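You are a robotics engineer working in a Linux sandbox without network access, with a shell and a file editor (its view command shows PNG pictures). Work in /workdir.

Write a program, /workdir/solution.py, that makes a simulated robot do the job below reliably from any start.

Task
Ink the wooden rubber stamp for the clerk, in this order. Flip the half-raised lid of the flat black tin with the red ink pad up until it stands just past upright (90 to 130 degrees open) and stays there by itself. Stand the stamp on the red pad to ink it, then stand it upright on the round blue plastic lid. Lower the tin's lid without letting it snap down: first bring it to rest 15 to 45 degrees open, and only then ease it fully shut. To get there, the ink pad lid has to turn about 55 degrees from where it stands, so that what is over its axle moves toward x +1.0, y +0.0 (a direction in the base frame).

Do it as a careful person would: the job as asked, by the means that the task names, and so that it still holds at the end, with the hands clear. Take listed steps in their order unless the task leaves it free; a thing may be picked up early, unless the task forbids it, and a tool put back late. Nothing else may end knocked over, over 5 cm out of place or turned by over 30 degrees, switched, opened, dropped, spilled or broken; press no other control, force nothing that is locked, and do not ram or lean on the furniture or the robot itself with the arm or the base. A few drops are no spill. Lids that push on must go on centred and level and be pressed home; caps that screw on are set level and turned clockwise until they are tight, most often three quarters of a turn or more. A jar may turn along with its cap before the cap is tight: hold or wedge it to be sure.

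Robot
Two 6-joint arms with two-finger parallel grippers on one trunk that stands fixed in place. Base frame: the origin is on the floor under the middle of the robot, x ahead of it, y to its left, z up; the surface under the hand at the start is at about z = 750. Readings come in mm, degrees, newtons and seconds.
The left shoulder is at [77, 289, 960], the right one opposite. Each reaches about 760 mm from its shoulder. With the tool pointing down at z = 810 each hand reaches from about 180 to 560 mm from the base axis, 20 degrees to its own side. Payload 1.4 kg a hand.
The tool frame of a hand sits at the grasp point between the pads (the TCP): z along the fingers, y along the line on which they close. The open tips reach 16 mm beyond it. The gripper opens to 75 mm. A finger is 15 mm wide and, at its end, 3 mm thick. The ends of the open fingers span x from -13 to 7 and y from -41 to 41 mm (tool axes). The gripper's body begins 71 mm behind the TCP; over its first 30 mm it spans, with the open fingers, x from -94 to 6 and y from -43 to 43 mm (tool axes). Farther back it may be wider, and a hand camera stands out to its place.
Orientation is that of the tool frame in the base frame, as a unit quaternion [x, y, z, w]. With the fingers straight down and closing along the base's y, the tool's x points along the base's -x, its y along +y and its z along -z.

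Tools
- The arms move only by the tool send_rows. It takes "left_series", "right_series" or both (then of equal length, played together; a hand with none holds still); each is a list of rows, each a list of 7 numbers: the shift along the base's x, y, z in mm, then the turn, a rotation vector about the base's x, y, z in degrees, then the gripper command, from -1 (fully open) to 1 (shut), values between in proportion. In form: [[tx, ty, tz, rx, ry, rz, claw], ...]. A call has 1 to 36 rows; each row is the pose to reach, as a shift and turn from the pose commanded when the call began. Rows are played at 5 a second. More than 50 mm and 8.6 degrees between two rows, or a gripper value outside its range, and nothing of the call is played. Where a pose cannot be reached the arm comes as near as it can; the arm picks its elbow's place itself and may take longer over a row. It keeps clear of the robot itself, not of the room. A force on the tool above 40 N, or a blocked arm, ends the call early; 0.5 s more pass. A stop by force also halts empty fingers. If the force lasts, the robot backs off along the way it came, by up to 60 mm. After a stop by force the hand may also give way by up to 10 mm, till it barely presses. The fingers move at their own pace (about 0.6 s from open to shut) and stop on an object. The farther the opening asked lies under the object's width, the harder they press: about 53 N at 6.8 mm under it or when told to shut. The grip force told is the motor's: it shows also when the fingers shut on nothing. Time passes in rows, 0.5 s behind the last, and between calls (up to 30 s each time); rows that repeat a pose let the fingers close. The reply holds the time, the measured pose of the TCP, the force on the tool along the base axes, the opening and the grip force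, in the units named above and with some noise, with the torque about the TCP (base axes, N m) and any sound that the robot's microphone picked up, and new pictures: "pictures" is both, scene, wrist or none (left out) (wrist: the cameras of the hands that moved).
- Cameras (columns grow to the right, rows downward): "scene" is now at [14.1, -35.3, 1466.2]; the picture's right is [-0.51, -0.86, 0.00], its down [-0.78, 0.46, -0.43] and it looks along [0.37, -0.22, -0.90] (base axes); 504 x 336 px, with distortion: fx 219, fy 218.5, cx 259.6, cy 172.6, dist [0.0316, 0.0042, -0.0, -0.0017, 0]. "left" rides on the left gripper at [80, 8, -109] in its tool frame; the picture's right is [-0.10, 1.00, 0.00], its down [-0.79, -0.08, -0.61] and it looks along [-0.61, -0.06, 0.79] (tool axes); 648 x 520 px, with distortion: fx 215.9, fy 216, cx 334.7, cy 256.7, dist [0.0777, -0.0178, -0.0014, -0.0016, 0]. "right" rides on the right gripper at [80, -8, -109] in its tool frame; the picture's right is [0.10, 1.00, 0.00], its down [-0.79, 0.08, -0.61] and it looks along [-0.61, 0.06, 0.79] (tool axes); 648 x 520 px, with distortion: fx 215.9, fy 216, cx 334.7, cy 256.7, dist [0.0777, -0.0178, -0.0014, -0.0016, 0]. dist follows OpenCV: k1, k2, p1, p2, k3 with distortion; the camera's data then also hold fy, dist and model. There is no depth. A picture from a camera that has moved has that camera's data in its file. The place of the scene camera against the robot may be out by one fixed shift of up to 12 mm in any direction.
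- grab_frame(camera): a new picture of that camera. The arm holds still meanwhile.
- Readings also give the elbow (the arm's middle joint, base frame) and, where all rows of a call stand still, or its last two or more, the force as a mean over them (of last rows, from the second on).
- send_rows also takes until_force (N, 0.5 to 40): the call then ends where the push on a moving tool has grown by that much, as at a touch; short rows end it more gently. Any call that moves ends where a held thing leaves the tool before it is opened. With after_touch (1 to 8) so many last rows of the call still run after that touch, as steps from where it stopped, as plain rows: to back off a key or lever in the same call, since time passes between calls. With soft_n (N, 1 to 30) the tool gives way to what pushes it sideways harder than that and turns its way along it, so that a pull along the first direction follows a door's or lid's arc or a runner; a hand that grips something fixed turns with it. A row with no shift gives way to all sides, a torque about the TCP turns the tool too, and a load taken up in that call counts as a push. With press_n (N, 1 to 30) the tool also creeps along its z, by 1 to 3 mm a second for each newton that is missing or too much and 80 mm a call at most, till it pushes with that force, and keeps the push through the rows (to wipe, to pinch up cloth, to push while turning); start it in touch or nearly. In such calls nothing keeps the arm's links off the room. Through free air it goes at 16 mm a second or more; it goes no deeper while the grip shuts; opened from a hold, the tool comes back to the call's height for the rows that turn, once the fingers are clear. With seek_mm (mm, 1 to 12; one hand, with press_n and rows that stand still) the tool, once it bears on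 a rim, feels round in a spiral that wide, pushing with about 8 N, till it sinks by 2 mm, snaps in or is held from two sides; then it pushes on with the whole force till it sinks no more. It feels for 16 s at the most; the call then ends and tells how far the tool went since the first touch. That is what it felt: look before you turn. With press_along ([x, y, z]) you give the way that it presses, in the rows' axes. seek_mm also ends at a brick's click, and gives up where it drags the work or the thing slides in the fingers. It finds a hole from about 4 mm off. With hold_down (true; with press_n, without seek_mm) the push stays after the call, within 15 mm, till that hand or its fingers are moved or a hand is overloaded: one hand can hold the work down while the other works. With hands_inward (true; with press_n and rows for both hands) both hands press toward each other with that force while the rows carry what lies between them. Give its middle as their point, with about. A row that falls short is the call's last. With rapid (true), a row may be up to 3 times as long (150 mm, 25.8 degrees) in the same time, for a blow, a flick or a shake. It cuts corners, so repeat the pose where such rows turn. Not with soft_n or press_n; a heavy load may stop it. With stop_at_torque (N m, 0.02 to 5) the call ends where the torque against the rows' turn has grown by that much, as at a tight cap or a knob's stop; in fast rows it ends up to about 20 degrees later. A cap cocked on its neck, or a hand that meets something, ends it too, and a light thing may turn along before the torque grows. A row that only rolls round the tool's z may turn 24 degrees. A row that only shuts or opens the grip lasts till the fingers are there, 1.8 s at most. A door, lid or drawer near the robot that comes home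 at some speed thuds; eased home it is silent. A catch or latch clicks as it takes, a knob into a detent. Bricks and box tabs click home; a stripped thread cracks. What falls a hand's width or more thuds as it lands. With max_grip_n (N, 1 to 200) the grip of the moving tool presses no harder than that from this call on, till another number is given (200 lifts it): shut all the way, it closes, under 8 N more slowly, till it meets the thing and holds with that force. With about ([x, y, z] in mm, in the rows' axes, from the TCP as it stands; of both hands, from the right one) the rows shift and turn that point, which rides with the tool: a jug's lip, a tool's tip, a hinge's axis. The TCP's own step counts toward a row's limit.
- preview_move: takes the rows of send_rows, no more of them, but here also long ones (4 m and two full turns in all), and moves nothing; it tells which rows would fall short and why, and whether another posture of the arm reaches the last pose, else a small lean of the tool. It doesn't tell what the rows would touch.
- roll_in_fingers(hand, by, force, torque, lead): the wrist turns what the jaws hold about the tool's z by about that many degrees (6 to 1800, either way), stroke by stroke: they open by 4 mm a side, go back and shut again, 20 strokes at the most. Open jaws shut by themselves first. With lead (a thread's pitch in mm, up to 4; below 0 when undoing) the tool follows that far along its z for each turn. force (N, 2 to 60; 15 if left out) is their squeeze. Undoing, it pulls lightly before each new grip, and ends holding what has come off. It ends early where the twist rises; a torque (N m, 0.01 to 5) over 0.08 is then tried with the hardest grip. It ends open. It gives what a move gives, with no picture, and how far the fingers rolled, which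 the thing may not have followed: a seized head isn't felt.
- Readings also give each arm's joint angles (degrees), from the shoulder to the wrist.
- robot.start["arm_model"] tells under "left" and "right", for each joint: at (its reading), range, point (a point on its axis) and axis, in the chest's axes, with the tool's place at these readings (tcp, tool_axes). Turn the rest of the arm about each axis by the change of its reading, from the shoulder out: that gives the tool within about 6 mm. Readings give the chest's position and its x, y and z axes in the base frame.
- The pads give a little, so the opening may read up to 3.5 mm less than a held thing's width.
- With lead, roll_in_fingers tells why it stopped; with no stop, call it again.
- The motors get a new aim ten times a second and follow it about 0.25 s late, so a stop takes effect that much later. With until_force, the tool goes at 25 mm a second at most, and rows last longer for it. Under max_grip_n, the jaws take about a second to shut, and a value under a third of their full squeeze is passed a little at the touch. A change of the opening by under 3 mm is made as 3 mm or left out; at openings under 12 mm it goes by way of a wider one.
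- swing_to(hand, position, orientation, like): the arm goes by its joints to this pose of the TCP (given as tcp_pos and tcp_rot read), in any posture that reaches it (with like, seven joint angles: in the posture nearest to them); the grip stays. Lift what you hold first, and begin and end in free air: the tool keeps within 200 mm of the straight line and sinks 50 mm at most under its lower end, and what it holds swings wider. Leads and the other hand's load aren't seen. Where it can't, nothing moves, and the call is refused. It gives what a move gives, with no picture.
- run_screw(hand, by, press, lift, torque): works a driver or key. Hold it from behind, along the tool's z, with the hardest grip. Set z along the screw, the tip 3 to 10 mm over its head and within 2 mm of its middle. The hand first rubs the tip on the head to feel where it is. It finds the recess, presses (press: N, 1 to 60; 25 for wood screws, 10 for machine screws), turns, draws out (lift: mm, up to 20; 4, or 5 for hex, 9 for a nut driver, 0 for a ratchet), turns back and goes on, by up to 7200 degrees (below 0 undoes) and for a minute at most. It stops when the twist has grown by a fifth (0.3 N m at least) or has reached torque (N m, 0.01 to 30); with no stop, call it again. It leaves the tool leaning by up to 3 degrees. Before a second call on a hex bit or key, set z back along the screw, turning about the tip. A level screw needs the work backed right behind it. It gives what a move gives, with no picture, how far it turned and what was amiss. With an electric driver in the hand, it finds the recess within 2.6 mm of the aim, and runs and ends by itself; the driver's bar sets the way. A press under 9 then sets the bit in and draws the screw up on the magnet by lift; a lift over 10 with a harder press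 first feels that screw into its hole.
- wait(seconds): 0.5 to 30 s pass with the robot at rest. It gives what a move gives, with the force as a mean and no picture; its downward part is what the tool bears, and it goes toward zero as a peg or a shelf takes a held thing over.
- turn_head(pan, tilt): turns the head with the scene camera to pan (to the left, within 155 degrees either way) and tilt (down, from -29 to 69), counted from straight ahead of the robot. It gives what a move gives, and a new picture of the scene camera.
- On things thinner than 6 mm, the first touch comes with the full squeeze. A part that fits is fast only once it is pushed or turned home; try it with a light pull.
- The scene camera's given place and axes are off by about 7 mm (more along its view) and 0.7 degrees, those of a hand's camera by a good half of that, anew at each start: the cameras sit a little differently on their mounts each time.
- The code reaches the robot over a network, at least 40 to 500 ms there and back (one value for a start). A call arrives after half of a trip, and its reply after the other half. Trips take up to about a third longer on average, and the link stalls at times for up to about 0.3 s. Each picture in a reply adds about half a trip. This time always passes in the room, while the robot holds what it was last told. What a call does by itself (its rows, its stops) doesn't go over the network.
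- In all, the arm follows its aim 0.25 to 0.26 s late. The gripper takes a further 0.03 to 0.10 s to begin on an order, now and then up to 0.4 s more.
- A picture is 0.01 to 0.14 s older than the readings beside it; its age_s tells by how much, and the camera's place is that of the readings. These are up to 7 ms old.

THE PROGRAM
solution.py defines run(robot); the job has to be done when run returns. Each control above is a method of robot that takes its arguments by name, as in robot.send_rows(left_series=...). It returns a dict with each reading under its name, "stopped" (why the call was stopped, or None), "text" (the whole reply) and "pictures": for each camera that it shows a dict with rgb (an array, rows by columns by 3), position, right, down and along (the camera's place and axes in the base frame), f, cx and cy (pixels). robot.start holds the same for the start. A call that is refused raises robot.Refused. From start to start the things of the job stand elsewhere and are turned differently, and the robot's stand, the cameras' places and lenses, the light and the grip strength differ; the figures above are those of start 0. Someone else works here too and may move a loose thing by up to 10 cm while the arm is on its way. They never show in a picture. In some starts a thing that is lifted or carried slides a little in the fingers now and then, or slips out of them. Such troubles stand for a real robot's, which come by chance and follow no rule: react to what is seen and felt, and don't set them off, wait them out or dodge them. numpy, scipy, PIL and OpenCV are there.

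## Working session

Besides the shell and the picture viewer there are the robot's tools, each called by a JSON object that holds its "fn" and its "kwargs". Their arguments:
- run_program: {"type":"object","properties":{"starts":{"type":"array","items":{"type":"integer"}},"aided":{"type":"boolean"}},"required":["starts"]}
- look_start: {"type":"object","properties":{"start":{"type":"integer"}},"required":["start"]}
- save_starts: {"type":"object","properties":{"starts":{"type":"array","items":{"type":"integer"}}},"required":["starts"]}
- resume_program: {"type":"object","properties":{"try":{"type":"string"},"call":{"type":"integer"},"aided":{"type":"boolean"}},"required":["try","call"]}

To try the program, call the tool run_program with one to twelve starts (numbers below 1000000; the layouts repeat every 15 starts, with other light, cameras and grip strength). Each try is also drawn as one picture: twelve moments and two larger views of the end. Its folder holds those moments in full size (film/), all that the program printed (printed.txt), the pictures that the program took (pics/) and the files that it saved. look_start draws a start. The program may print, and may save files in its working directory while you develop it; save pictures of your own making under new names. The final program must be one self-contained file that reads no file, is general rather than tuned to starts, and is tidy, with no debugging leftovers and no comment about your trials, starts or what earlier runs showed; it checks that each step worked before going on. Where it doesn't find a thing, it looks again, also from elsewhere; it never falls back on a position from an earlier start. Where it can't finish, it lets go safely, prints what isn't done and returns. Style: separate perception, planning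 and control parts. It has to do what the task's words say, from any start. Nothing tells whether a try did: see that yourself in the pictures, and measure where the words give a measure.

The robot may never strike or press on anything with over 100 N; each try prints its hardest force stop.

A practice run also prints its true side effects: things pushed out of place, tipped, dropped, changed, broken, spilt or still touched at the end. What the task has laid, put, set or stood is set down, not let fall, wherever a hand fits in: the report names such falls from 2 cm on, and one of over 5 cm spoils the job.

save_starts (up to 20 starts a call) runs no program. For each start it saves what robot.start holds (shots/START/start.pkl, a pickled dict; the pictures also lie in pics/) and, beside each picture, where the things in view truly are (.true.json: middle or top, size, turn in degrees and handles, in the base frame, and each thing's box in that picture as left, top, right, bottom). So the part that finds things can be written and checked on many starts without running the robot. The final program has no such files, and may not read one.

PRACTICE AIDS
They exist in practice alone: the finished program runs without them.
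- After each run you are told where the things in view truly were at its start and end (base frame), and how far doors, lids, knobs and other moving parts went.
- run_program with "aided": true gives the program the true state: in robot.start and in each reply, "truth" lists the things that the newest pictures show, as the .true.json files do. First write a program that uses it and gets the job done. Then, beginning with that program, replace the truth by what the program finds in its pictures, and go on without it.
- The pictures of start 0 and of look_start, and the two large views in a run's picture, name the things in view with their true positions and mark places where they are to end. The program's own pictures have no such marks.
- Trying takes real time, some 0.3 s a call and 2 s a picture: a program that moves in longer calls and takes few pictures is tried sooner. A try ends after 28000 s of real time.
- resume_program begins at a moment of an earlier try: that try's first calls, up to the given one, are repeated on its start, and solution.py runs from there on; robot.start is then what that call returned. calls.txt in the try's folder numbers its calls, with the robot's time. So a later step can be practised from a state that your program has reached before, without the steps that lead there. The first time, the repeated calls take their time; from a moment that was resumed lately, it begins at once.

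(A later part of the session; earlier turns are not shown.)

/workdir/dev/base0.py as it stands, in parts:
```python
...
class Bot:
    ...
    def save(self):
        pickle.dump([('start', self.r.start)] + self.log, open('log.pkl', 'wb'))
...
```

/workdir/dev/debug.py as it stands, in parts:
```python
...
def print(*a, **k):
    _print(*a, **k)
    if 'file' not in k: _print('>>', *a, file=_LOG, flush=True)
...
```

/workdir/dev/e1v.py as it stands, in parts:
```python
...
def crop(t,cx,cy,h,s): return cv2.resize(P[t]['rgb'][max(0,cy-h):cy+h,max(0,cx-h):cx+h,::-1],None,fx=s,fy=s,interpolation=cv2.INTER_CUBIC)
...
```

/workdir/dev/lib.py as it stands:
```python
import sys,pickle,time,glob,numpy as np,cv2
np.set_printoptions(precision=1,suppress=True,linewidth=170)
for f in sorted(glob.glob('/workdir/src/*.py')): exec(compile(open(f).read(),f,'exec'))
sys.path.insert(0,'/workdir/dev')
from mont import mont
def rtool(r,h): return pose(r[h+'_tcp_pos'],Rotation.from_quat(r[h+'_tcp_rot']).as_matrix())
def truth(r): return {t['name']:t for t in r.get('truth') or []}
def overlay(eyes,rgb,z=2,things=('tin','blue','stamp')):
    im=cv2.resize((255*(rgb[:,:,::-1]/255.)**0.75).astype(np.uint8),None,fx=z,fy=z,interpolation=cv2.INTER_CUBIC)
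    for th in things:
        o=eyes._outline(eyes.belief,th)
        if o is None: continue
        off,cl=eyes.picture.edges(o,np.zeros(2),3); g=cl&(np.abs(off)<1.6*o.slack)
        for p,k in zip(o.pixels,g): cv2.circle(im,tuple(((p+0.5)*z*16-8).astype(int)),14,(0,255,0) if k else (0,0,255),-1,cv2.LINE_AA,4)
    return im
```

{"fn": "run_program", "kwargs": {"starts": [2000,2001,2002,2003,2004,2005,2006,2007], "aided": false}}

```text
start 2000: the program ran to its end; ended at 213 s after 108 calls; force stops 0; side effects: none; picture: runs/027_start2000/film.png
truly, at the start (base frame, mm): ink pad lid middle [541.0, 150.0, 796.0], turned to 54.9 degrees (shut 0.0, open 180.0); rubber stamp middle [611.0, 83.0, 789.0], turned 110.0 degrees; ink pad middle [520.0, 150.0, 757.0], turned -90.0 degrees; tub lid middle [450.0, -50.0, 755.0], turned -90.0 degrees; desk drawer middle [531.0, 67.0, 613.0], slid to 21.0 (shut 0.0, open 320.0); stiff large envelope middle [622.0, 401.0, 820.0], turned -82.0 degrees; stiff large envelope middle [624.0, 400.0, 821.0], turned -82.0 degrees; stiff large envelope middle [620.0, 404.0, 819.0], turned -82.0 degrees; stiff large envelope middle [623.0, 405.0, 824.0], turned -82.0 degrees; stiff large envelope middle [621.0, 406.0, 823.0], turned -82.0 degrees; stiff large envelope middle [621.0, 402.0, 817.0], turned -82.0 degrees; large envelope middle [623.0, 407.0, 826.0], its own corners [[454.0, 484.0, 826.0], [489.0, 278.0, 826.0], [791.0, 329.0, 826.0], [756.0, 535.0, 826.0]], 100% lying open; stiff large envelope middle [621.0, 402.0, 816.0], turned -82.0 degrees
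truly, at the end (base frame, mm): ink pad lid middle [520.0, 150.0, 769.0], turned to -0.0 degrees (shut 0.0, open 180.0); rubber stamp middle [447.0, -49.0, 800.0], turned 78.0 degrees; ink pad middle [520.0, 150.0, 757.0], turned -90.0 degrees; tub lid middle [450.0, -50.0, 755.0], turned -90.0 degrees; stiff large envelope middle [621.0, 406.0, 823.0], turned -82.0 degrees; large envelope middle [623.0, 407.0, 826.0], its own corners [[454.0, 484.0, 826.0], [489.0, 278.0, 826.0], [791.0, 329.0, 826.0], [756.0, 535.0, 826.0]], 100% lying open; stiff large envelope middle [620.0, 404.0, 819.0], turned -82.0 degrees; stiff large envelope middle [623.0, 405.0, 824.0], turned -82.0 degrees; stiff large envelope middle [622.0, 401.0, 820.0], turned -82.0 degrees; stiff large envelope middle [624.0, 400.0, 821.0], turned -82.0 degrees; stiff large envelope middle [621.0, 402.0, 817.0], turned -82.0 degrees; stiff large envelope middle [621.0, 402.0, 816.0], turned -82.0 degrees; stiff large envelope middle [621.0, 407.0, 815.0], turned -82.0 degrees; stiff large envelope middle [617.0, 413.0, 809.0], turned -82.0 degrees; stiff large envelope middle [621.0, 406.0, 813.0], turned -82.0 degrees; stiff large envelope middle [616.0, 414.0, 808.0], turned -82.0 degrees
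truly, parts that move: ink pad lid turns from 0 (shut) to 180 (open) degrees: 54.9 at the start, -0 to 106.6 on the way, -0 at the end; desk drawer slides from 0 (shut) to 320 (open) mm: 21 at the start, 21 to 21 on the way, 21 at the end
Done.

start 2001: the program ran to its end; ended at 213 s after 115 calls; force stops 0; side effects: none; picture: runs/027_start2001/film.png
truly, at the start (base frame, mm): ink pad lid middle [491.0, 100.0, 796.0], turned to 54.9 degrees (shut 0.0, open 180.0); rubber stamp middle [586.0, -43.0, 789.0], turned -138.0 degrees; ink pad middle [470.0, 100.0, 757.0], turned -90.0 degrees; tub lid middle [400.0, -100.0, 755.0], turned -90.0 degrees; stiff large envelope middle [572.0, 350.0, 820.0], turned -82.0 degrees; stiff large envelope middle [574.0, 350.0, 821.0], turned -82.0 degrees; stiff large envelope middle [570.0, 354.0, 819.0], turned -82.0 degrees; stiff large envelope middle [573.0, 355.0, 824.0], turned -82.0 degrees; stiff large envelope middle [571.0, 356.0, 823.0], turned -82.0 degrees; large envelope middle [573.0, 357.0, 826.0], its own corners [[405.0, 434.0, 826.0], [439.0, 228.0, 826.0], [741.0, 279.0, 826.0], [706.0, 485.0, 826.0]], 100% lying open; stiff large envelope middle [571.0, 352.0, 817.0], turned -82.0 degrees; stiff large envelope middle [571.0, 352.0, 816.0], turned -82.0 degrees; stiff large envelope middle [571.0, 356.0, 815.0], turned -82.0 degrees; stiff large envelope middle [571.0, 356.0, 813.0], turned -82.0 degrees; large envelope middle [579.0, 355.0, 827.0], its own corners [[411.0, 433.0, 829.0], [446.0, 227.0, 827.0], [747.0, 277.0, 829.0], [713.0, 483.0, 826.0]], 100% lying open; stiff large envelope middle [567.0, 363.0, 809.0], turned -82.0 degrees
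truly, at the end (base frame, mm): ink pad lid middle [470.0, 100.0, 769.0], turned to -0.0 degrees (shut 0.0, open 180.0); rubber stamp middle [396.0, -101.0, 800.0], turned -124.0 degrees; ink pad middle [470.0, 100.0, 757.0], turned -90.0 degrees; tub lid middle [400.0, -100.0, 755.0], turned -90.0 degrees; large envelope middle [573.0, 357.0, 826.0], its own corners [[405.0, 434.0, 826.0], [439.0, 228.0, 826.0], [741.0, 279.0, 826.0], [706.0, 485.0, 826.0]], 100% lying open; stiff large envelope middle [571.0, 356.0, 823.0], turned -82.0 degrees; stiff large envelope middle [573.0, 355.0, 824.0], turned -82.0 degrees; stiff large envelope middle [570.0, 354.0, 819.0], turned -82.0 degrees; stiff large envelope middle [572.0, 350.0, 820.0], turned -82.0 degrees; stiff large envelope middle [574.0, 350.0, 821.0], turned -82.0 degrees; stiff large envelope middle [571.0, 352.0, 817.0], turned -82.0 degrees; stiff large envelope middle [571.0, 352.0, 816.0], turned -82.0 degrees; stiff large envelope middle [571.0, 356.0, 815.0], turned -82.0 degrees; stiff large envelope middle [567.0, 363.0, 809.0], turned -82.0 degrees; stiff large envelope middle [566.0, 364.0, 808.0], turned -82.0 degrees; stiff large envelope middle [571.0, 356.0, 813.0], turned -82.0 degrees
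truly, parts that move: ink pad lid turns from 0 (shut) to 180 (open) degrees: 54.9 at the start, -0 to 104.9 on the way, -0 at the end; desk drawer slides from 0 (shut) to 320 (open) mm: 21 at the start, 21 to 21 on the way, 21 at the end
Done.

start 2002: the program ran to its end; ended at 258 s after 121 calls; force stops 0; side effects: none; picture: runs/027_start2002/film.png
truly, at the start (base frame, mm): ink pad lid middle [491.0, 50.0, 796.0], turned to 54.9 degrees (shut 0.0, open 180.0); rubber stamp middle [599.0, -131.0, 789.0], turned 155.0 degrees; ink pad middle [470.0, 50.0, 757.0], turned -90.0 degrees; tub lid middle [400.0, -150.0, 755.0], turned -90.0 degrees; stiff large envelope middle [572.0, 300.0, 820.0], turned -82.0 degrees; stiff large envelope middle [574.0, 300.0, 821.0], turned -82.0 degrees; stiff large envelope middle [573.0, 305.0, 824.0], turned -82.0 degrees; stiff large envelope middle [570.0, 304.0, 819.0], turned -82.0 degrees; stiff large envelope middle [571.0, 306.0, 823.0], turned -82.0 degrees; large envelope middle [573.0, 307.0, 826.0], its own corners [[405.0, 384.0, 826.0], [439.0, 178.0, 826.0], [741.0, 229.0, 826.0], [706.0, 435.0, 826.0]], 100% lying open; stiff large envelope middle [571.0, 302.0, 817.0], turned -82.0 degrees; stiff large envelope middle [571.0, 302.0, 816.0], turned -82.0 degrees; stiff large envelope middle [571.0, 306.0, 815.0], turned -82.0 degrees; stiff large envelope middle [571.0, 306.0, 813.0], turned -82.0 degrees; large envelope middle [579.0, 305.0, 827.0], its own corners [[411.0, 383.0, 829.0], [446.0, 177.0, 827.0], [747.0, 227.0, 829.0], [713.0, 433.0, 826.0]], 100% lying open; stiff large envelope middle [567.0, 313.0, 809.0], turned -82.0 degrees
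truly, at the end (base frame, mm): ink pad lid middle [470.0, 50.0, 769.0], turned to -0.0 degrees (shut 0.0, open 180.0); rubber stamp middle [399.0, -151.0, 800.0], turned 99.0 degrees; ink pad middle [470.0, 50.0, 757.0], turned -90.0 degrees; tub lid middle [400.0, -150.0, 755.0], turned -90.0 degrees; large envelope middle [573.0, 307.0, 826.0], its own corners [[405.0, 384.0, 826.0], [439.0, 178.0, 826.0], [741.0, 229.0, 826.0], [706.0, 435.0, 826.0]], 100% lying open; stiff large envelope middle [571.0, 306.0, 823.0], turned -82.0 degrees; stiff large envelope middle [573.0, 305.0, 824.0], turned -82.0 degrees; stiff large envelope middle [570.0, 304.0, 819.0], turned -82.0 degrees; stiff large envelope middle [572.0, 300.0, 820.0], turned -82.0 degrees; stiff large envelope middle [567.0, 313.0, 809.0], turned -82.0 degrees; stiff large envelope middle [566.0, 314.0, 808.0], turned -82.0 degrees; stiff large envelope middle [574.0, 300.0, 821.0], turned -82.0 degrees; stiff large envelope middle [571.0, 302.0, 817.0], turned -82.0 degrees; stiff large envelope middle [568.0, 314.0, 811.0], turned -82.0 degrees; stiff large envelope middle [571.0, 302.0, 816.0], turned -82.0 degrees; stiff large envelope middle [571.0, 306.0, 815.0], turned -82.0 degrees
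truly, parts that move: ink pad lid turns from 0 (shut) to 180 (open) degrees: 54.9 at the start, -0 to 105.2 on the way, -0 at the end; desk drawer slides from 0 (shut) to 320 (open) mm: 21 at the start, 21 to 21 on the way, 21 at the end
Done.

start 2003: the program ran to its end; ended at 202 s after 106 calls; force stops 0; side effects: none; picture: runs/027_start2003/film.png
truly, at the start (base frame, mm): ink pad lid middle [441.0, 100.0, 796.0], turned to 54.9 degrees (shut 0.0, open 180.0); rubber stamp middle [522.0, -55.0, 789.0], turned 35.0 degrees; ink pad middle [420.0, 100.0, 757.0], turned -90.0 degrees; tub lid middle [350.0, -100.0, 755.0], turned -90.0 degrees; stiff large envelope middle [522.0, 350.0, 820.0], turned -82.0 degrees; stiff large envelope middle [524.0, 350.0, 821.0], turned -82.0 degrees; stiff large envelope middle [523.0, 355.0, 824.0], turned -82.0 degrees; stiff large envelope middle [521.0, 356.0, 823.0], turned -82.0 degrees; large envelope middle [523.0, 357.0, 826.0], its own corners [[355.0, 434.0, 826.0], [389.0, 228.0, 826.0], [691.0, 279.0, 826.0], [656.0, 485.0, 826.0]], 100% lying open; stiff large envelope middle [520.0, 354.0, 819.0], turned -82.0 degrees; stiff large envelope middle [521.0, 352.0, 817.0], turned -82.0 degrees; stiff large envelope middle [521.0, 352.0, 816.0], turned -82.0 degrees; large envelope middle [529.0, 355.0, 827.0], its own corners [[361.0, 433.0, 829.0], [396.0, 227.0, 827.0], [697.0, 277.0, 829.0], [663.0, 483.0, 826.0]], 100% lying open; stiff large envelope middle [521.0, 356.0, 815.0], turned -82.0 degrees; stiff large envelope middle [521.0, 356.0, 813.0], turned -82.0 degrees; stiff large envelope middle [517.0, 363.0, 809.0], turned -82.0 degrees
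truly, at the end (base frame, mm): ink pad lid middle [421.0, 99.0, 769.0], turned to -0.0 degrees (shut 0.0, open 180.0); rubber stamp middle [347.0, -99.0, 800.0], turned 64.0 degrees; ink pad middle [421.0, 99.0, 757.0], turned -90.0 degrees; tub lid middle [350.0, -100.0, 755.0], turned -90.0 degrees; large envelope middle [523.0, 357.0, 826.0], its own corners [[355.0, 434.0, 826.0], [389.0, 228.0, 826.0], [691.0, 279.0, 826.0], [656.0, 485.0, 826.0]], 100% lying open; stiff large envelope middle [521.0, 356.0, 823.0], turned -82.0 degrees; stiff large envelope middle [523.0, 355.0, 824.0], turned -82.0 degrees; stiff large envelope middle [520.0, 354.0, 819.0], turned -82.0 degrees; stiff large envelope middle [522.0, 350.0, 820.0], turned -82.0 degrees; stiff large envelope middle [524.0, 350.0, 821.0], turned -82.0 degrees; stiff large envelope middle [521.0, 352.0, 817.0], turned -82.0 degrees; stiff large envelope middle [521.0, 352.0, 816.0], turned -82.0 degrees; stiff large envelope middle [521.0, 356.0, 815.0], turned -82.0 degrees; stiff large envelope middle [517.0, 363.0, 809.0], turned -82.0 degrees; large envelope middle [529.0, 355.0, 827.0], its own corners [[361.0, 433.0, 829.0], [396.0, 227.0, 827.0], [697.0, 277.0, 829.0], [663.0, 483.0, 826.0]], 100% lying open; stiff large envelope middle [521.0, 356.0, 813.0], turned -82.0 degrees
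truly, parts that move: ink pad lid turns from 0 (shut) to 180 (open) degrees: 54.9 at the start, -0 to 105.6 on the way, -0 at the end; desk drawer slides from 0 (shut) to 320 (open) mm: 21 at the start, 21 to 21 on the way, 21 at the end
Done.

start 2004: the program ran to its end; ended at 231 s after 125 calls; force stops 0; side effects: none; picture: runs/027_start2004/film.png
truly, at the start (base frame, mm): ink pad lid middle [491.0, 150.0, 796.0], turned to 54.9 degrees (shut 0.0, open 180.0); rubber stamp middle [562.0, 66.0, 789.0], turned -101.0 degrees; ink pad middle [470.0, 150.0, 757.0], turned -90.0 degrees; tub lid middle [400.0, -50.0, 755.0], turned -90.0 degrees; stiff large envelope middle [572.0, 400.0, 820.0], turned -82.0 degrees; stiff large envelope middle [574.0, 400.0, 821.0], turned -82.0 degrees; stiff large envelope middle [573.0, 405.0, 824.0], turned -82.0 degrees; stiff large envelope middle [571.0, 406.0, 823.0], turned -82.0 degrees; large envelope middle [573.0, 407.0, 826.0], its own corners [[405.0, 484.0, 826.0], [439.0, 278.0, 826.0], [741.0, 329.0, 826.0], [706.0, 535.0, 826.0]], 100% lying open; stiff large envelope middle [570.0, 404.0, 819.0], turned -82.0 degrees; stiff large envelope middle [571.0, 402.0, 817.0], turned -82.0 degrees; stiff large envelope middle [571.0, 402.0, 816.0], turned -82.0 degrees; stiff large envelope middle [571.0, 406.0, 815.0], turned -82.0 degrees; large envelope middle [579.0, 405.0, 827.0], its own corners [[411.0, 483.0, 829.0], [446.0, 277.0, 827.0], [747.0, 327.0, 829.0], [713.0, 533.0, 826.0]], 100% lying open; stiff large envelope middle [571.0, 406.0, 813.0], turned -82.0 degrees; stiff large envelope middle [567.0, 413.0, 809.0], turned -82.0 degrees
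truly, at the end (base frame, mm): ink pad lid middle [517.0, 206.0, 769.0], turned to -0.0 degrees (shut 0.0, open 180.0); rubber stamp middle [400.0, -52.0, 800.0], turned -132.0 degrees; ink pad middle [517.0, 206.0, 757.0], turned -94.0 degrees; tub lid middle [400.0, -50.0, 755.0], turned -90.0 degrees; stiff large envelope middle [571.0, 406.0, 823.0], turned -82.0 degrees; large envelope middle [573.0, 407.0, 826.0], its own corners [[405.0, 484.0, 826.0], [439.0, 278.0, 826.0], [741.0, 329.0, 826.0], [706.0, 535.0, 826.0]], 100% lying open; stiff large envelope middle [573.0, 405.0, 824.0], turned -82.0 degrees; stiff large envelope middle [570.0, 404.0, 819.0], turned -82.0 degrees; stiff large envelope middle [572.0, 400.0, 820.0], turned -82.0 degrees; stiff large envelope middle [574.0, 400.0, 821.0], turned -82.0 degrees; stiff large envelope middle [571.0, 402.0, 817.0], turned -82.0 degrees; stiff large envelope middle [571.0, 402.0, 816.0], turned -82.0 degrees; stiff large envelope middle [571.0, 406.0, 815.0], turned -82.0 degrees; stiff large envelope middle [571.0, 406.0, 813.0], turned -82.0 degrees; stiff large envelope middle [567.0, 413.0, 809.0], turned -82.0 degrees; stiff large envelope middle [566.0, 414.0, 808.0], turned -82.0 degrees
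truly, parts that move: ink pad lid turns from 0 (shut) to 180 (open) degrees: 54.9 at the start, -0 to 106.3 on the way, -0 at the end; desk drawer slides from 0 (shut) to 320 (open) mm: 21 at the start, 21 to 21 on the way, 21 at the end
Trouble: the tin has been moved
Done.

start 2005: the program ran to its end; ended at 228 s after 124 calls; force stops 0; side effects: none; picture: runs/027_start2005/film.png
truly, at the start (base frame, mm): ink pad lid middle [441.0, 100.0, 796.0], turned to 54.9 degrees (shut 0.0, open 180.0); rubber stamp middle [553.0, -89.0, 789.0], turned -113.0 degrees; ink pad middle [420.0, 100.0, 757.0], turned -90.0 degrees; tub lid middle [350.0, -100.0, 755.0], turned -90.0 degrees; stiff large envelope middle [522.0, 350.0, 820.0], turned -82.0 degrees; stiff large envelope middle [524.0, 350.0, 821.0], turned -82.0 degrees; stiff large envelope middle [523.0, 355.0, 824.0], turned -82.0 degrees; stiff large envelope middle [521.0, 356.0, 823.0], turned -82.0 degrees; large envelope middle [523.0, 357.0, 826.0], its own corners [[355.0, 434.0, 826.0], [389.0, 228.0, 826.0], [691.0, 279.0, 826.0], [656.0, 485.0, 826.0]], 100% lying open; stiff large envelope middle [520.0, 354.0, 819.0], turned -82.0 degrees; stiff large envelope middle [521.0, 352.0, 817.0], turned -82.0 degrees; stiff large envelope middle [521.0, 352.0, 816.0], turned -82.0 degrees; stiff large envelope middle [521.0, 356.0, 815.0], turned -82.0 degrees; large envelope middle [529.0, 355.0, 827.0], its own corners [[361.0, 433.0, 829.0], [396.0, 227.0, 827.0], [697.0, 277.0, 829.0], [663.0, 483.0, 826.0]], 100% lying open; stiff large envelope middle [521.0, 356.0, 813.0], turned -82.0 degrees; stiff large envelope middle [517.0, 363.0, 809.0], turned -82.0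 degrees
truly, at the end (base frame, mm): ink pad lid middle [420.0, 100.0, 769.0], turned to -0.0 degrees (shut 0.0, open 180.0); rubber stamp middle [345.0, -98.0, 800.0], turned -128.0 degrees; ink pad middle [420.0, 100.0, 757.0], turned -90.0 degrees; tub lid middle [350.0, -100.0, 755.0], turned -90.0 degrees; large envelope middle [523.0, 357.0, 826.0], its own corners [[355.0, 434.0, 826.0], [389.0, 228.0, 826.0], [691.0, 279.0, 826.0], [656.0, 485.0, 826.0]], 100% lying open; stiff large envelope middle [521.0, 356.0, 823.0], turned -82.0 degrees; stiff large envelope middle [523.0, 355.0, 824.0], turned -82.0 degrees; stiff large envelope middle [520.0, 354.0, 819.0], turned -82.0 degrees; stiff large envelope middle [522.0, 350.0, 820.0], turned -82.0 degrees; stiff large envelope middle [524.0, 350.0, 821.0], turned -82.0 degrees; stiff large envelope middle [521.0, 352.0, 817.0], turned -82.0 degrees; stiff large envelope middle [521.0, 352.0, 816.0], turned -82.0 degrees; stiff large envelope middle [521.0, 356.0, 815.0], turned -82.0 degrees; stiff large envelope middle [517.0, 363.0, 809.0], turned -82.0 degrees; large envelope middle [529.0, 355.0, 827.0], its own corners [[361.0, 433.0, 829.0], [396.0, 227.0, 827.0], [697.0, 277.0, 829.0], [663.0, 483.0, 826.0]], 100% lying open; stiff large envelope middle [521.0, 356.0, 813.0], turned -82.0 degrees
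truly, parts that move: ink pad lid turns from 0 (shut) to 180 (open) degrees: 54.9 at the start, -0 to 106.3 on the way, -0 at the end; desk drawer slides from 0 (shut) to 320 (open) mm: 21 at the start, 21 to 21 on the way, 21 at the end
Done.

start 2006: the program ran to its end; ended at 230 s after 125 calls; force stops 0; side effects: none; picture: runs/027_start2006/film.png
truly, at the start (base frame, mm): ink pad lid middle [541.0, 50.0, 796.0], turned to 54.9 degrees (shut 0.0, open 180.0); rubber stamp middle [643.0, -62.0, 789.0], turned -43.0 degrees; ink pad middle [520.0, 50.0, 757.0], turned -90.0 degrees; tub lid middle [450.0, -150.0, 755.0], turned -90.0 degrees; stiff large envelope middle [622.0, 300.0, 820.0], turned -82.0 degrees; stiff large envelope middle [620.0, 304.0, 819.0], turned -82.0 degrees; stiff large envelope middle [624.0, 300.0, 821.0], turned -82.0 degrees; stiff large envelope middle [621.0, 306.0, 823.0], turned -82.0 degrees; stiff large envelope middle [623.0, 305.0, 824.0], turned -82.0 degrees; large envelope middle [623.0, 307.0, 826.0], its own corners [[455.0, 384.0, 826.0], [489.0, 178.0, 826.0], [791.0, 229.0, 826.0], [756.0, 435.0, 826.0]], 100% lying open; stiff large envelope middle [621.0, 302.0, 817.0], turned -82.0 degrees; stiff large envelope middle [621.0, 302.0, 816.0], turned -82.0 degrees; stiff large envelope middle [621.0, 306.0, 815.0], turned -82.0 degrees; stiff large envelope middle [621.0, 306.0, 813.0], turned -82.0 degrees; large envelope middle [629.0, 305.0, 827.0], its own corners [[461.0, 383.0, 829.0], [496.0, 177.0, 827.0], [797.0, 227.0, 829.0], [763.0, 433.0, 826.0]], 100% lying open; stiff large envelope middle [617.0, 313.0, 809.0], turned -82.0 degrees
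truly, at the end (base frame, mm): ink pad lid middle [539.0, -36.0, 769.0], turned to -0.0 degrees (shut 0.0, open 180.0); rubber stamp middle [450.0, -152.0, 800.0], turned -74.0 degrees; ink pad middle [539.0, -36.0, 757.0], turned -83.0 degrees; tub lid middle [450.0, -150.0, 755.0], turned -90.0 degrees; large envelope middle [623.0, 307.0, 826.0], its own corners [[455.0, 384.0, 826.0], [489.0, 178.0, 826.0], [791.0, 229.0, 826.0], [756.0, 435.0, 826.0]], 100% lying open; stiff large envelope middle [621.0, 306.0, 823.0], turned -82.0 degrees; stiff large envelope middle [623.0, 305.0, 824.0], turned -82.0 degrees; stiff large envelope middle [620.0, 304.0, 819.0], turned -82.0 degrees; stiff large envelope middle [617.0, 313.0, 809.0], turned -82.0 degrees; stiff large envelope middle [616.0, 314.0, 808.0], turned -82.0 degrees; stiff large envelope middle [618.0, 314.0, 811.0], turned -82.0 degrees; stiff large envelope middle [616.0, 314.0, 807.0], turned -82.0 degrees; stiff large envelope middle [624.0, 300.0, 821.0], turned -82.0 degrees; stiff large envelope middle [621.0, 302.0, 816.0], turned -82.0 degrees; stiff large envelope middle [621.0, 306.0, 815.0], turned -82.0 degrees; stiff large envelope middle [620.0, 313.0, 812.0], turned -82.0 degrees
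truly, parts that move: ink pad lid turns from 0 (shut) to 180 (open) degrees: 54.9 at the start, -0 to 106.6 on the way, -0 at the end; desk drawer slides from 0 (shut) to 320 (open) mm: 21 at the start, 21 to 21 on the way, 21 at the end
Trouble: the tin has been moved
Done.

start 2007: the program ran to its end; ended at 291 s after 133 calls; force stops 0; side effects: none; picture: runs/027_start2007/film.png
truly, at the start (base frame, mm): ink pad lid middle [491.0, 50.0, 796.0], turned to 54.9 degrees (shut 0.0, open 180.0); rubber stamp middle [564.0, -101.0, 789.0], turned -119.0 degrees; ink pad middle [470.0, 50.0, 757.0], turned -90.0 degrees; tub lid middle [400.0, -150.0, 755.0], turned -90.0 degrees; stiff large envelope middle [572.0, 300.0, 820.0], turned -82.0 degrees; large envelope middle [573.0, 307.0, 826.0], its own corners [[405.0, 384.0, 826.0], [439.0, 178.0, 826.0], [741.0, 229.0, 826.0], [706.0, 435.0, 826.0]], 100% lying open; stiff large envelope middle [571.0, 306.0, 823.0], turned -82.0 degrees; stiff large envelope middle [573.0, 305.0, 824.0], turned -82.0 degrees; stiff large envelope middle [574.0, 300.0, 821.0], turned -82.0 degrees; stiff large envelope middle [570.0, 304.0, 819.0], turned -82.0 degrees; stiff large envelope middle [571.0, 302.0, 817.0], turned -82.0 degrees; stiff large envelope middle [571.0, 302.0, 816.0], turned -82.0 degrees; stiff large envelope middle [571.0, 306.0, 815.0], turned -82.0 degrees; large envelope middle [579.0, 305.0, 827.0], its own corners [[411.0, 383.0, 829.0], [446.0, 177.0, 827.0], [747.0, 227.0, 829.0], [713.0, 433.0, 826.0]], 100% lying open; stiff large envelope middle [571.0, 306.0, 813.0], turned -82.0 degrees; stiff large envelope middle [567.0, 313.0, 809.0], turned -82.0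 degrees
truly, at the end (base frame, mm): ink pad lid middle [480.0, -36.0, 769.0], turned to -0.0 degrees (shut 0.0, open 180.0); rubber stamp middle [398.0, -152.0, 800.0], turned -89.0 degrees; ink pad middle [480.0, -36.0, 757.0], turned -83.0 degrees; tub lid middle [400.0, -150.0, 755.0], turned -90.0 degrees; large envelope middle [573.0, 307.0, 826.0], its own corners [[405.0, 384.0, 826.0], [439.0, 178.0, 826.0], [741.0, 229.0, 826.0], [706.0, 435.0, 826.0]], 100% lying open; stiff large envelope middle [571.0, 306.0, 823.0], turned -82.0 degrees; stiff large envelope middle [573.0, 305.0, 824.0], turned -82.0 degrees; stiff large envelope middle [570.0, 304.0, 819.0], turned -82.0 degrees; stiff large envelope middle [567.0, 313.0, 809.0], turned -82.0 degrees; stiff large envelope middle [574.0, 300.0, 821.0], turned -82.0 degrees; stiff large envelope middle [566.0, 314.0, 808.0], turned -82.0 degrees; stiff large envelope middle [571.0, 302.0, 816.0], turned -82.0 degrees; stiff large envelope middle [568.0, 314.0, 811.0], turned -82.0 degrees; stiff large envelope middle [571.0, 306.0, 815.0], turned -82.0 degrees; stiff large envelope middle [566.0, 314.0, 807.0], turned -82.0 degrees; stiff large envelope middle [570.0, 313.0, 812.0], turned -82.0 degrees
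truly, parts that move: ink pad lid turns from 0 (shut) to 180 (open) degrees: 54.9 at the start, -0 to 104.1 on the way, -0 at the end; desk drawer slides from 0 (shut) to 320 (open) mm: 21 at the start, 21 to 21 on the way, 21 at the end
Trouble: the tin has been moved
Trouble: the stamp has been moved
Done.
```

View /workdir/runs/027_start2007/film.png

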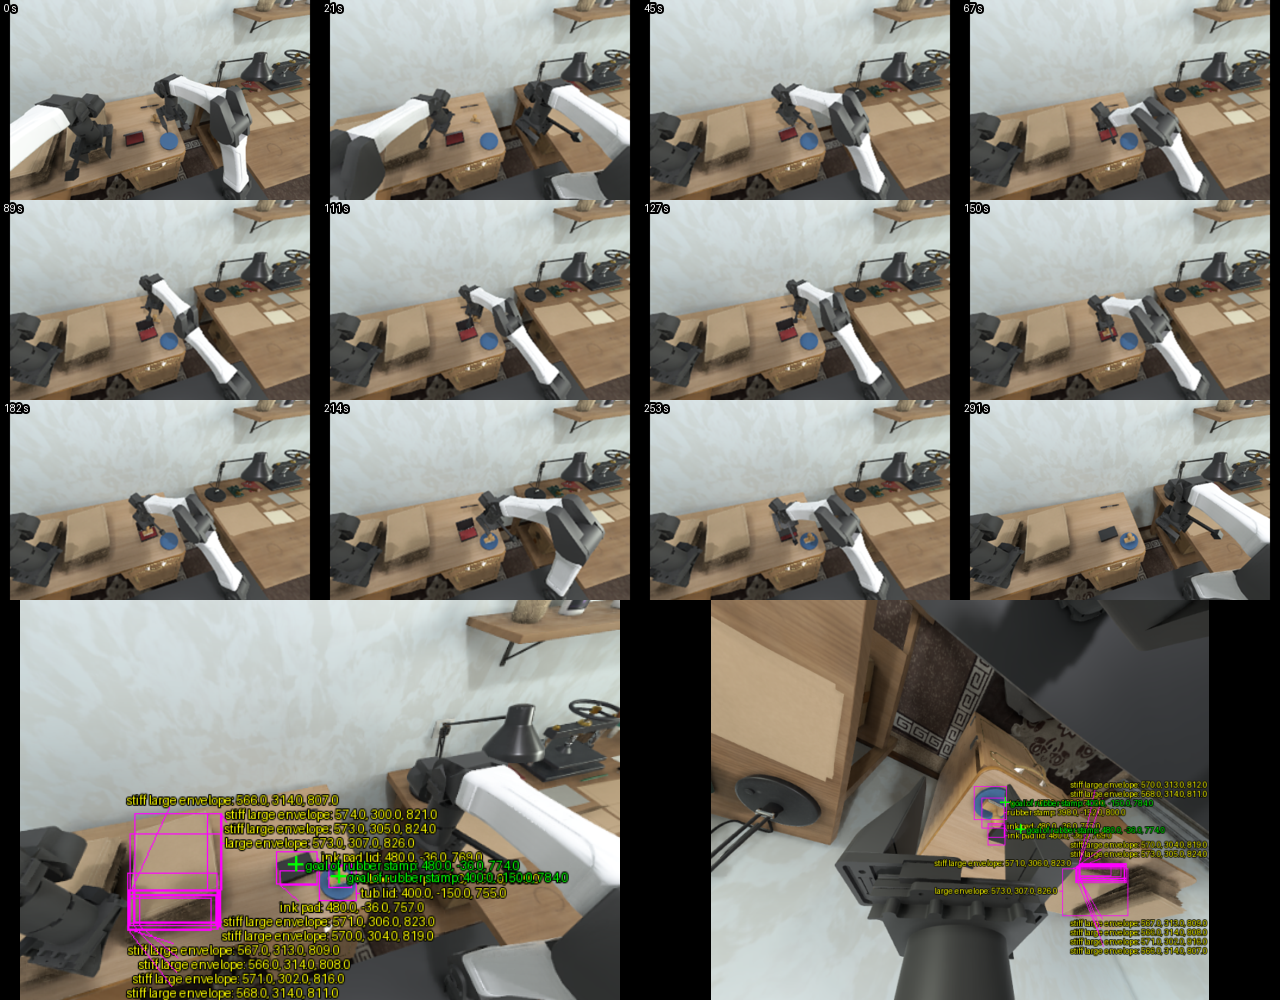

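```bash
cd /workdir; cp solution.py dev/final_candidate_2.py; ls runs/027_start2007 runs/027_start2007/film; ls runs/027_start2007/pics | head -100 | tr '\n' ' '; echo; head -c 3000 runs/027_start2007/calls.txt; grep -il "thud" runs/027_*/* 2>/dev/null
```

```text
runs/027_start2007:
calls.txt
film
film.png
pics
printed.txt
solution.py

runs/027_start2007/film:
00_0s.png
01_21s.png
02_45s.png
03_67s.png
04_89s.png
05_111s.png
06_127s.png
07_150s.png
08_182s.png
09_214s.png
10_253s.png
11_291s.png
000_left.json 000_left.png 000_right.json 000_right.png 000_scene.json 000_scene.png 004_right.json 004_right.png 008_left.json 008_left.png 012_left.json 012_left.png 015_left.json 015_left.png 017_left.json 017_left.png 021_right.json 021_right.png 025_right.json 025_right.png 032_right.json 032_right.png 039_right.json 039_right.png 041_right.json 041_right.png 045_right.json 045_right.png 048_right.json 048_right.png 051_right.json 051_right.png 053_right.json 053_right.png 057_right.json 057_right.png 060_right.json 060_right.png 065_right.json 065_right.png 066_right.json 066_right.png 067_left.json 067_left.png 071_right.json 071_right.png 073_right.json 073_right.png 076_right.json 076_right.png 078_right.json 078_right.png 081_right.json 081_right.png 082_right.json 082_right.png 084_right.json 084_right.png 094_right.json 094_right.png 096_right.json 096_right.png 100_right.json 100_right.png 102_right.json 102_right.png 108_right.json 108_right.png 110_right.json 110_right.png 112_right.json 112_right.png 115_right.json 115_right.png 116_right.json 116_right.png 118_right.json 118_right.png 129_right.json 129_right.png 132_right.json 132_right.png 138_right.json 138_right.png 143_right.json 143_right.png 146_right.json 146_right.png 149_right.json 149_right.png 157_right.json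 157_right.png 159_right.json 159_right.png 162_right.json 162_right.png 
1 4.5 s send_rows
2 7.8 s send_rows
3 8.2 s grab_frame
4 13.9 s send_rows
5 18.0 s send_rows
6 18.4 s grab_frame
7 20.6 s send_rows
8 23.8 s send_rows
9 24.2 s grab_frame
10 27.4 s send_rows
11 27.8 s grab_frame
12 31.9 s send_rows
13 32.3 s grab_frame
14 37.7 s send_rows
15 42.1 s send_rows
16 42.5 s grab_frame
17 44.6 s send_rows
18 47.7 s send_rows
19 48.2 s grab_frame
20 51.0 s send_rows
21 53.6 s send_rows
22 55.1 s wait
23 57.3 s send_rows
24 57.7 s grab_frame
25 60.2 s send_rows
26 67.2 s send_rows
27 70.1 s send_rows
28 72.5 s wait
29 72.9 s grab_frame
30 76.7 s send_rows
31 77.1 s grab_frame
32 81.0 s send_rows
33 84.7 s send_rows
34 85.1 s grab_frame
35 88.5 s send_rows
36 88.9 s grab_frame
37 94.5 s send_rows
38 94.9 s grab_frame
39 98.5 s send_rows
40 98.9 s grab_frame
41 103.2 s send_rows
42 107.2 s send_rows
43 107.6 s grab_frame
44 111.1 s send_rows
45 111.5 s grab_frame
46 113.8 s send_rows
47 115.2 s wait
48 119.0 s send_rows
49 119.3 s grab_frame
50 120.4 s grab_frame
51 121.7 s grab_frame
52 125.1 s send_rows
53 126.7 s wait
54 127.2 s grab_frame
55 130.7 s send_rows
56 131.2 s grab_frame
57 134.3 s send_rows
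58 134.7 s grab_frame
59 137.7 s send_rows
60 138.1 s grab_frame
61 141.5 s send_rows
62 141.8 s grab_frame
63 142.8 s grab_frame
64 145.6 s send_rows
65 145.9 s grab_frame
66 148.2 s send_rows
67 149.9 s send_rows
68 151.6 s send_rows
69 153.3 s send_rows
70 154.8 s send_rows
71 157.7 s send_rows
72 159.7 s wait
73 160.1 s grab_frame
74 163.7 s send_rows
75 164.0 s grab_frame
76 167.8 s send_rows
77 170.9 s send_rows
78 171.3 s grab_frame
79 174.7 s send_rows
80 175.2 s grab_frame
81 177.8 s send_rows
82 179.2 s wait
83 181.9 s send_rows
84 184.0 s send_rows
85 184.4 s grab_frame
86 187.9 s send_rows
87 188.3 s grab_frame
88 191.4 s send_rows
89 191.8 s grab_frame
90 194.9 s send_rows
91 195.3 s grab_frame
92 196.2 s grab_frame
93 199.5 s send_rows
94 199.9 s grab_frame
95 202.1 s send_rows
96 203.9 s send_rows
97 205.6 s send_rows
98 207.3 s send_rows
99 209.1 s send_rows
100 210.6 s send_rows
101 213.5 s send_rows
102 215.4 s wait
103 215.8 s grab_frame
104 217.9 s send_rows
105 221.6 s send_rows
106 222.0 s grab_frame
107 224.8 s send_rows
108 226.3 s wait
109 228.4 s send_rows
110 230.7 s send_rows
111 231.1 s grab_frame
112 239.8 s send_rows
113 242.5 s send_rows
114 244.9 s wait
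115 245.2 s grab_frame
116 247.7 s send_rows
117 249.6 s send_rows
118 250.0 s grab_frame
119 253.0 s send_rows
120 253.4 s grab_frame
121 258.5 s send_rows
122 263.8 s send_rows
123 269.1 s send_rows
124 271.8 s send_rows
125 274.5 s send_rows
126 277.8 s send_rows
127 278.2 s grab_frame
128 281.9 s send_rows
129 282.3 s grab_frame
130 284.8 s wait
131 285.2 s grab_frame
132 287.6 s send_rows
133 291.1 s send_rows
```

```bash
cd /workdir; cat > dev/sheet.py <<'EOF'
import sys, glob, os
from PIL import Image, ImageDraw
# usage: sheet.py cols crop(x0,y0,x1,y1) scale RUN:n,n,... 
cols=int(sys.argv[1]); box=tuple(map(int,sys.argv[2].split(','))); sc=float(sys.argv[3]); ims=[]
for a in sys.argv[4:]:
    run,ns=a.split(':')
    for n in ns.split(','):
        f=glob.glob(f'runs/{run}/pics/{int(n):03d}_*.png')[0]
        im=Image.open(f).convert('RGB').crop(box); im=im.resize((int(im.width*sc),int(im.height*sc)),Image.LANCZOS)
        ImageDraw.Draw(im).text((3,3),run[-4:]+' '+os.path.basename(f),fill=(255,255,0)); ims.append(im)
w,h=ims[0].size; rows=-(-len(ims)//cols)
out=Image.new('RGB',(w*cols,h*rows))
for i,im in enumerate(ims): out.paste(im,(i%cols*w,i//cols*h))
out.save('view/s.png'); print(out.size)
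EOF
python dev/sheet.py 4 124,60,544,420 0.9 027_start2007:21,39,41,45,48,51,53,57,60,65,66,71
```

```text
(1512, 972)
```

View /workdir/view/s.png

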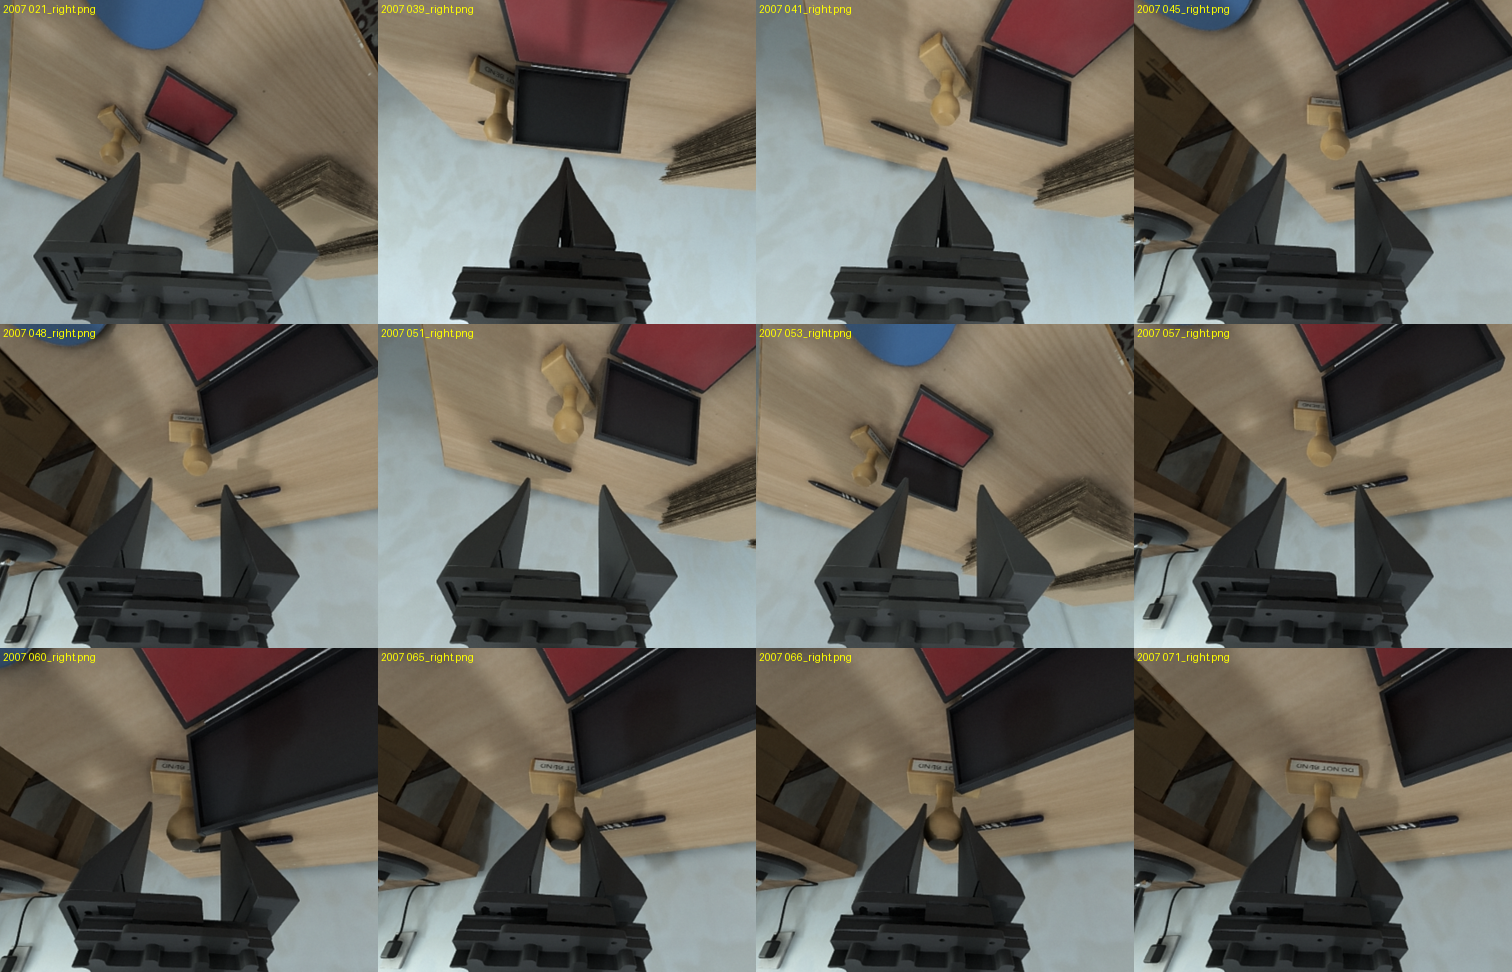

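```bash
cd /workdir; cat dev/rp.py; cat dev/debug.py; cat runs/027_start2007/pics/048_right.json; ls shots | head -30
```

```text
exec(open('/workdir/dev/lib.py').read())
import json
from PIL import Image
st=pickle.load(open('shots/1008/start.pkl','rb'))
def pic(n,h):
    d=json.load(open(f'runs/023_start1008/pics/{n}_{h}.json')); d['rgb']=np.array(Image.open(f'runs/023_start1008/pics/{n}_{h}.png').convert('RGB')); return d
eyes=Eyes(st,{h:Kinematics(st,h) for h in HANDS},{h:rtool(st,h) for h in HANDS},750)
_f=Eyes._fit
def f(s,prior,thing,reach,start=None):
    o=_f(s,prior,thing,reach,start)
    if thing=='tin': print('    ',(start or prior)['tin'],'->',o and (o.belief['tin'],round(o.share,2),o.count,round(o.surprise)))
    return o
Eyes._fit=f
ims=[]
for n,h,o,w in [('000','left',75,THINGS),('000','right',75,()),('004','right',75,['stamp']),('008','left',75,['tin']),('011','left',0,['tin']),('014','left',0,['tin']),('016','left',0,THINGS),('019','left',0,THINGS)]:
    d=pic(n,h); print(n,eyes.see(Picture(d,h,o),w),eyes.belief['tin'])
    if n>='014': ims.append(overlay(eyes,d['rgb'],4)[400:1200,1100:1900])
mont(ims,3,'view/m.png')


# ---------------- development logging ----------------
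import pickle as _pickle, time as _time, traceback as _tb, sys as _sys
np.set_printoptions(precision=1, suppress=True, linewidth=200)
_LOG = open('trace.txt', 'w'); _CALLS = []; _N = [0]
def _p(*a):
    print(*a, file=_LOG, flush=True)
_print = print
def print(*a, **k):
    _print(*a, **k)
    if 'file' not in k: _print('>>', *a, file=_LOG, flush=True)
class _Spy:
    def __init__(s, robot): s._r = robot; s.start = robot.start; s.Refused = robot.Refused; s.truth = None; s.last = robot.start
    def __getattr__(s, name):
        f = getattr(s._r, name)
        def call(**kw):
            if _N[0] > 450: raise RuntimeError('call cap')
            r = f(**kw); _N[0] += 1
            _CALLS.append((name, kw, r))
            if 'left_tcp_pos' in r: s.last = r
            if r.get('truth'): s.truth = {t['name']: t for t in r['truth']}
            odd = [l for l in r['text'].split('\n') if not l.startswith(('time_s', 'left', 'right', 'chest', 'head'))]
            if name != 'grab_frame' and odd: _p('   !!', _N[0], name, odd)
            return r
        return call
def _wrap(cls, name, after):
    f = getattr(cls, name)
    def g(self, *a, **k):
        t0 = _time.process_time()
        out = f(self, *a, **k); after(self, a, out, _time.process_time() - t0); return out
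    setattr(cls, name, g)
def _bl(axes):
    z = axes[:, 2]; return f'b{heading(axes[:, 1]) - 90:.0f} l{np.degrees(np.arccos(-z[2])):.0f}'
def _arm(tag):
    def after(s, a, out, dt):
        r = s.robot.last; tgt = None
        if tag == 'follow': tgt = np.asarray(a[0])[-1]
        if tag == 'settle': tgt = a[0]
        _p(f'[{_N[0]}] {r["time_s"]:.0f}s', s.hand, tag, place_of(s.tool), _bl(axes_of(s.tool)), '' if tgt is None else f'miss {difference(tgt, s.tool)[:3]}',
           'fr', (s.friction * 100).astype(int)[1:4], 'sag', (s.sag * 100).astype(int)[1:4], 'Fz', r[s.hand + '_ft_force'][2], 'w', s.opening)
    return after
for _n in ('follow', 'touch_down', 'grip', 'roll'): _wrap(Arm, _n, _arm(_n))
_FITS = []; _SPY = []
_wrap(Eyes, '_take', lambda s, a, out, dt: _FITS.append('-' if a[0] is None else f'{a[0].share:.2f}/{a[0].count}/{a[0].surprise:.0f}' + ('' if out else 'X')))
_SEES = []
def _see(s, a, out, dt):
    b = s.belief; st = b.stamp; T = _SPY[0].truth if _SPY else None
    _SEES.append((_N[0], s.picture.hand, s.picture.opening, b.copy()))
    w = s.true_tool(s.picture.hand, s.read) @ st if b.holder == s.picture.hand else st
    _p(f'[{_N[0]}] SEE {s.picture.hand} {dt:.1f}s', sorted(out), _FITS, 'tab', round(b.table, 1), 'tin', b['tin'], f'+-{b.spread("tin")[3]:.1f}', 'blue', b['blue'], 'stamp', b.holder, place_of(w),
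       f'yaw {heading(w[:3, 0]):.0f} tilt {np.degrees(np.arccos(min(1, w[2, 2]))):.1f}', place_of(st) if b.holder else '')
    _FITS.clear()
    if T: _p('        TRUE', {k[:9]: (v.get('now') if 'lid' in k and 'ink' in k else (v['centre'], v.get('yaw'), v.get('tilt'))) for k, v in T.items() if k in ('ink pad', 'ink pad lid', 'tub lid', 'rubber stamp')})
_wrap(Eyes, 'see', _see)
_wrap(Planner, 'push', lambda s, a, out, dt: _p(f'PUSH {dt:.1f}s', a, out.hand, _bl(out.axes)))
_wrap(Planner, 'grasp', lambda s, a, out, dt: _p(f'GRASP {dt:.1f}s', out.hand, _bl(out.axes), out.opening))
_wrap(Planner, 'delivery', lambda s, a, out, dt: _p(f'DELIVERY {dt:.1f}s', out and (out.site.name, out.opening, _bl(axes_of(out.path[-1])))))
def _peek(tag):
    def f(s, a, out, dt):
        job = _JOB[0]
        if _SPY[0].truth: job.arm.picture(); _p('PEEK', tag, out if out is not None else '', _SPY[0].truth.get('ink pad lid', {}).get('now'))
    return f
_JOB = []
_wrap(Job, '__init__', lambda s, a, out, dt: _JOB.append(s))
_wrap(Planner, 'easing', _peek('before')); _wrap(Arm, 'roll', _peek('after'))
def run(robot):
    spy = _Spy(robot); _SPY.append(spy)
    try:
        Job(spy).run()
    except Exception:
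        print(_tb.format_exc())
    finally:
        _pickle.dump((robot.start, _CALLS, [(n, h, o, b.__dict__) for n, h, o, b in _SEES]), open('log.pkl', 'wb'))
{"position": [457.1, -39.8, 968.3], "right": [0.4737, 0.8779, 0.07], "down": [0.4721, -0.3204, 0.8213], "along": [0.7434, -0.356, -0.5663], "f": 215.9, "cx": 334.7, "cy": 256.7, "fy": 216.0, "dist": [0.0777, -0.0178, -0.0014, -0.0016, 0], "model": "radial", "age_s": 0.022}0
1
10
1008
11
12
13
14
2
3
4
5
6
7
8
9
```

{"fn": "save_starts", "kwargs": {"starts": [2007]}}

```text
shots/2007: start.pkl, pics/000_scene.true.json, pics/000_right.true.json, pics/000_left.true.json
```

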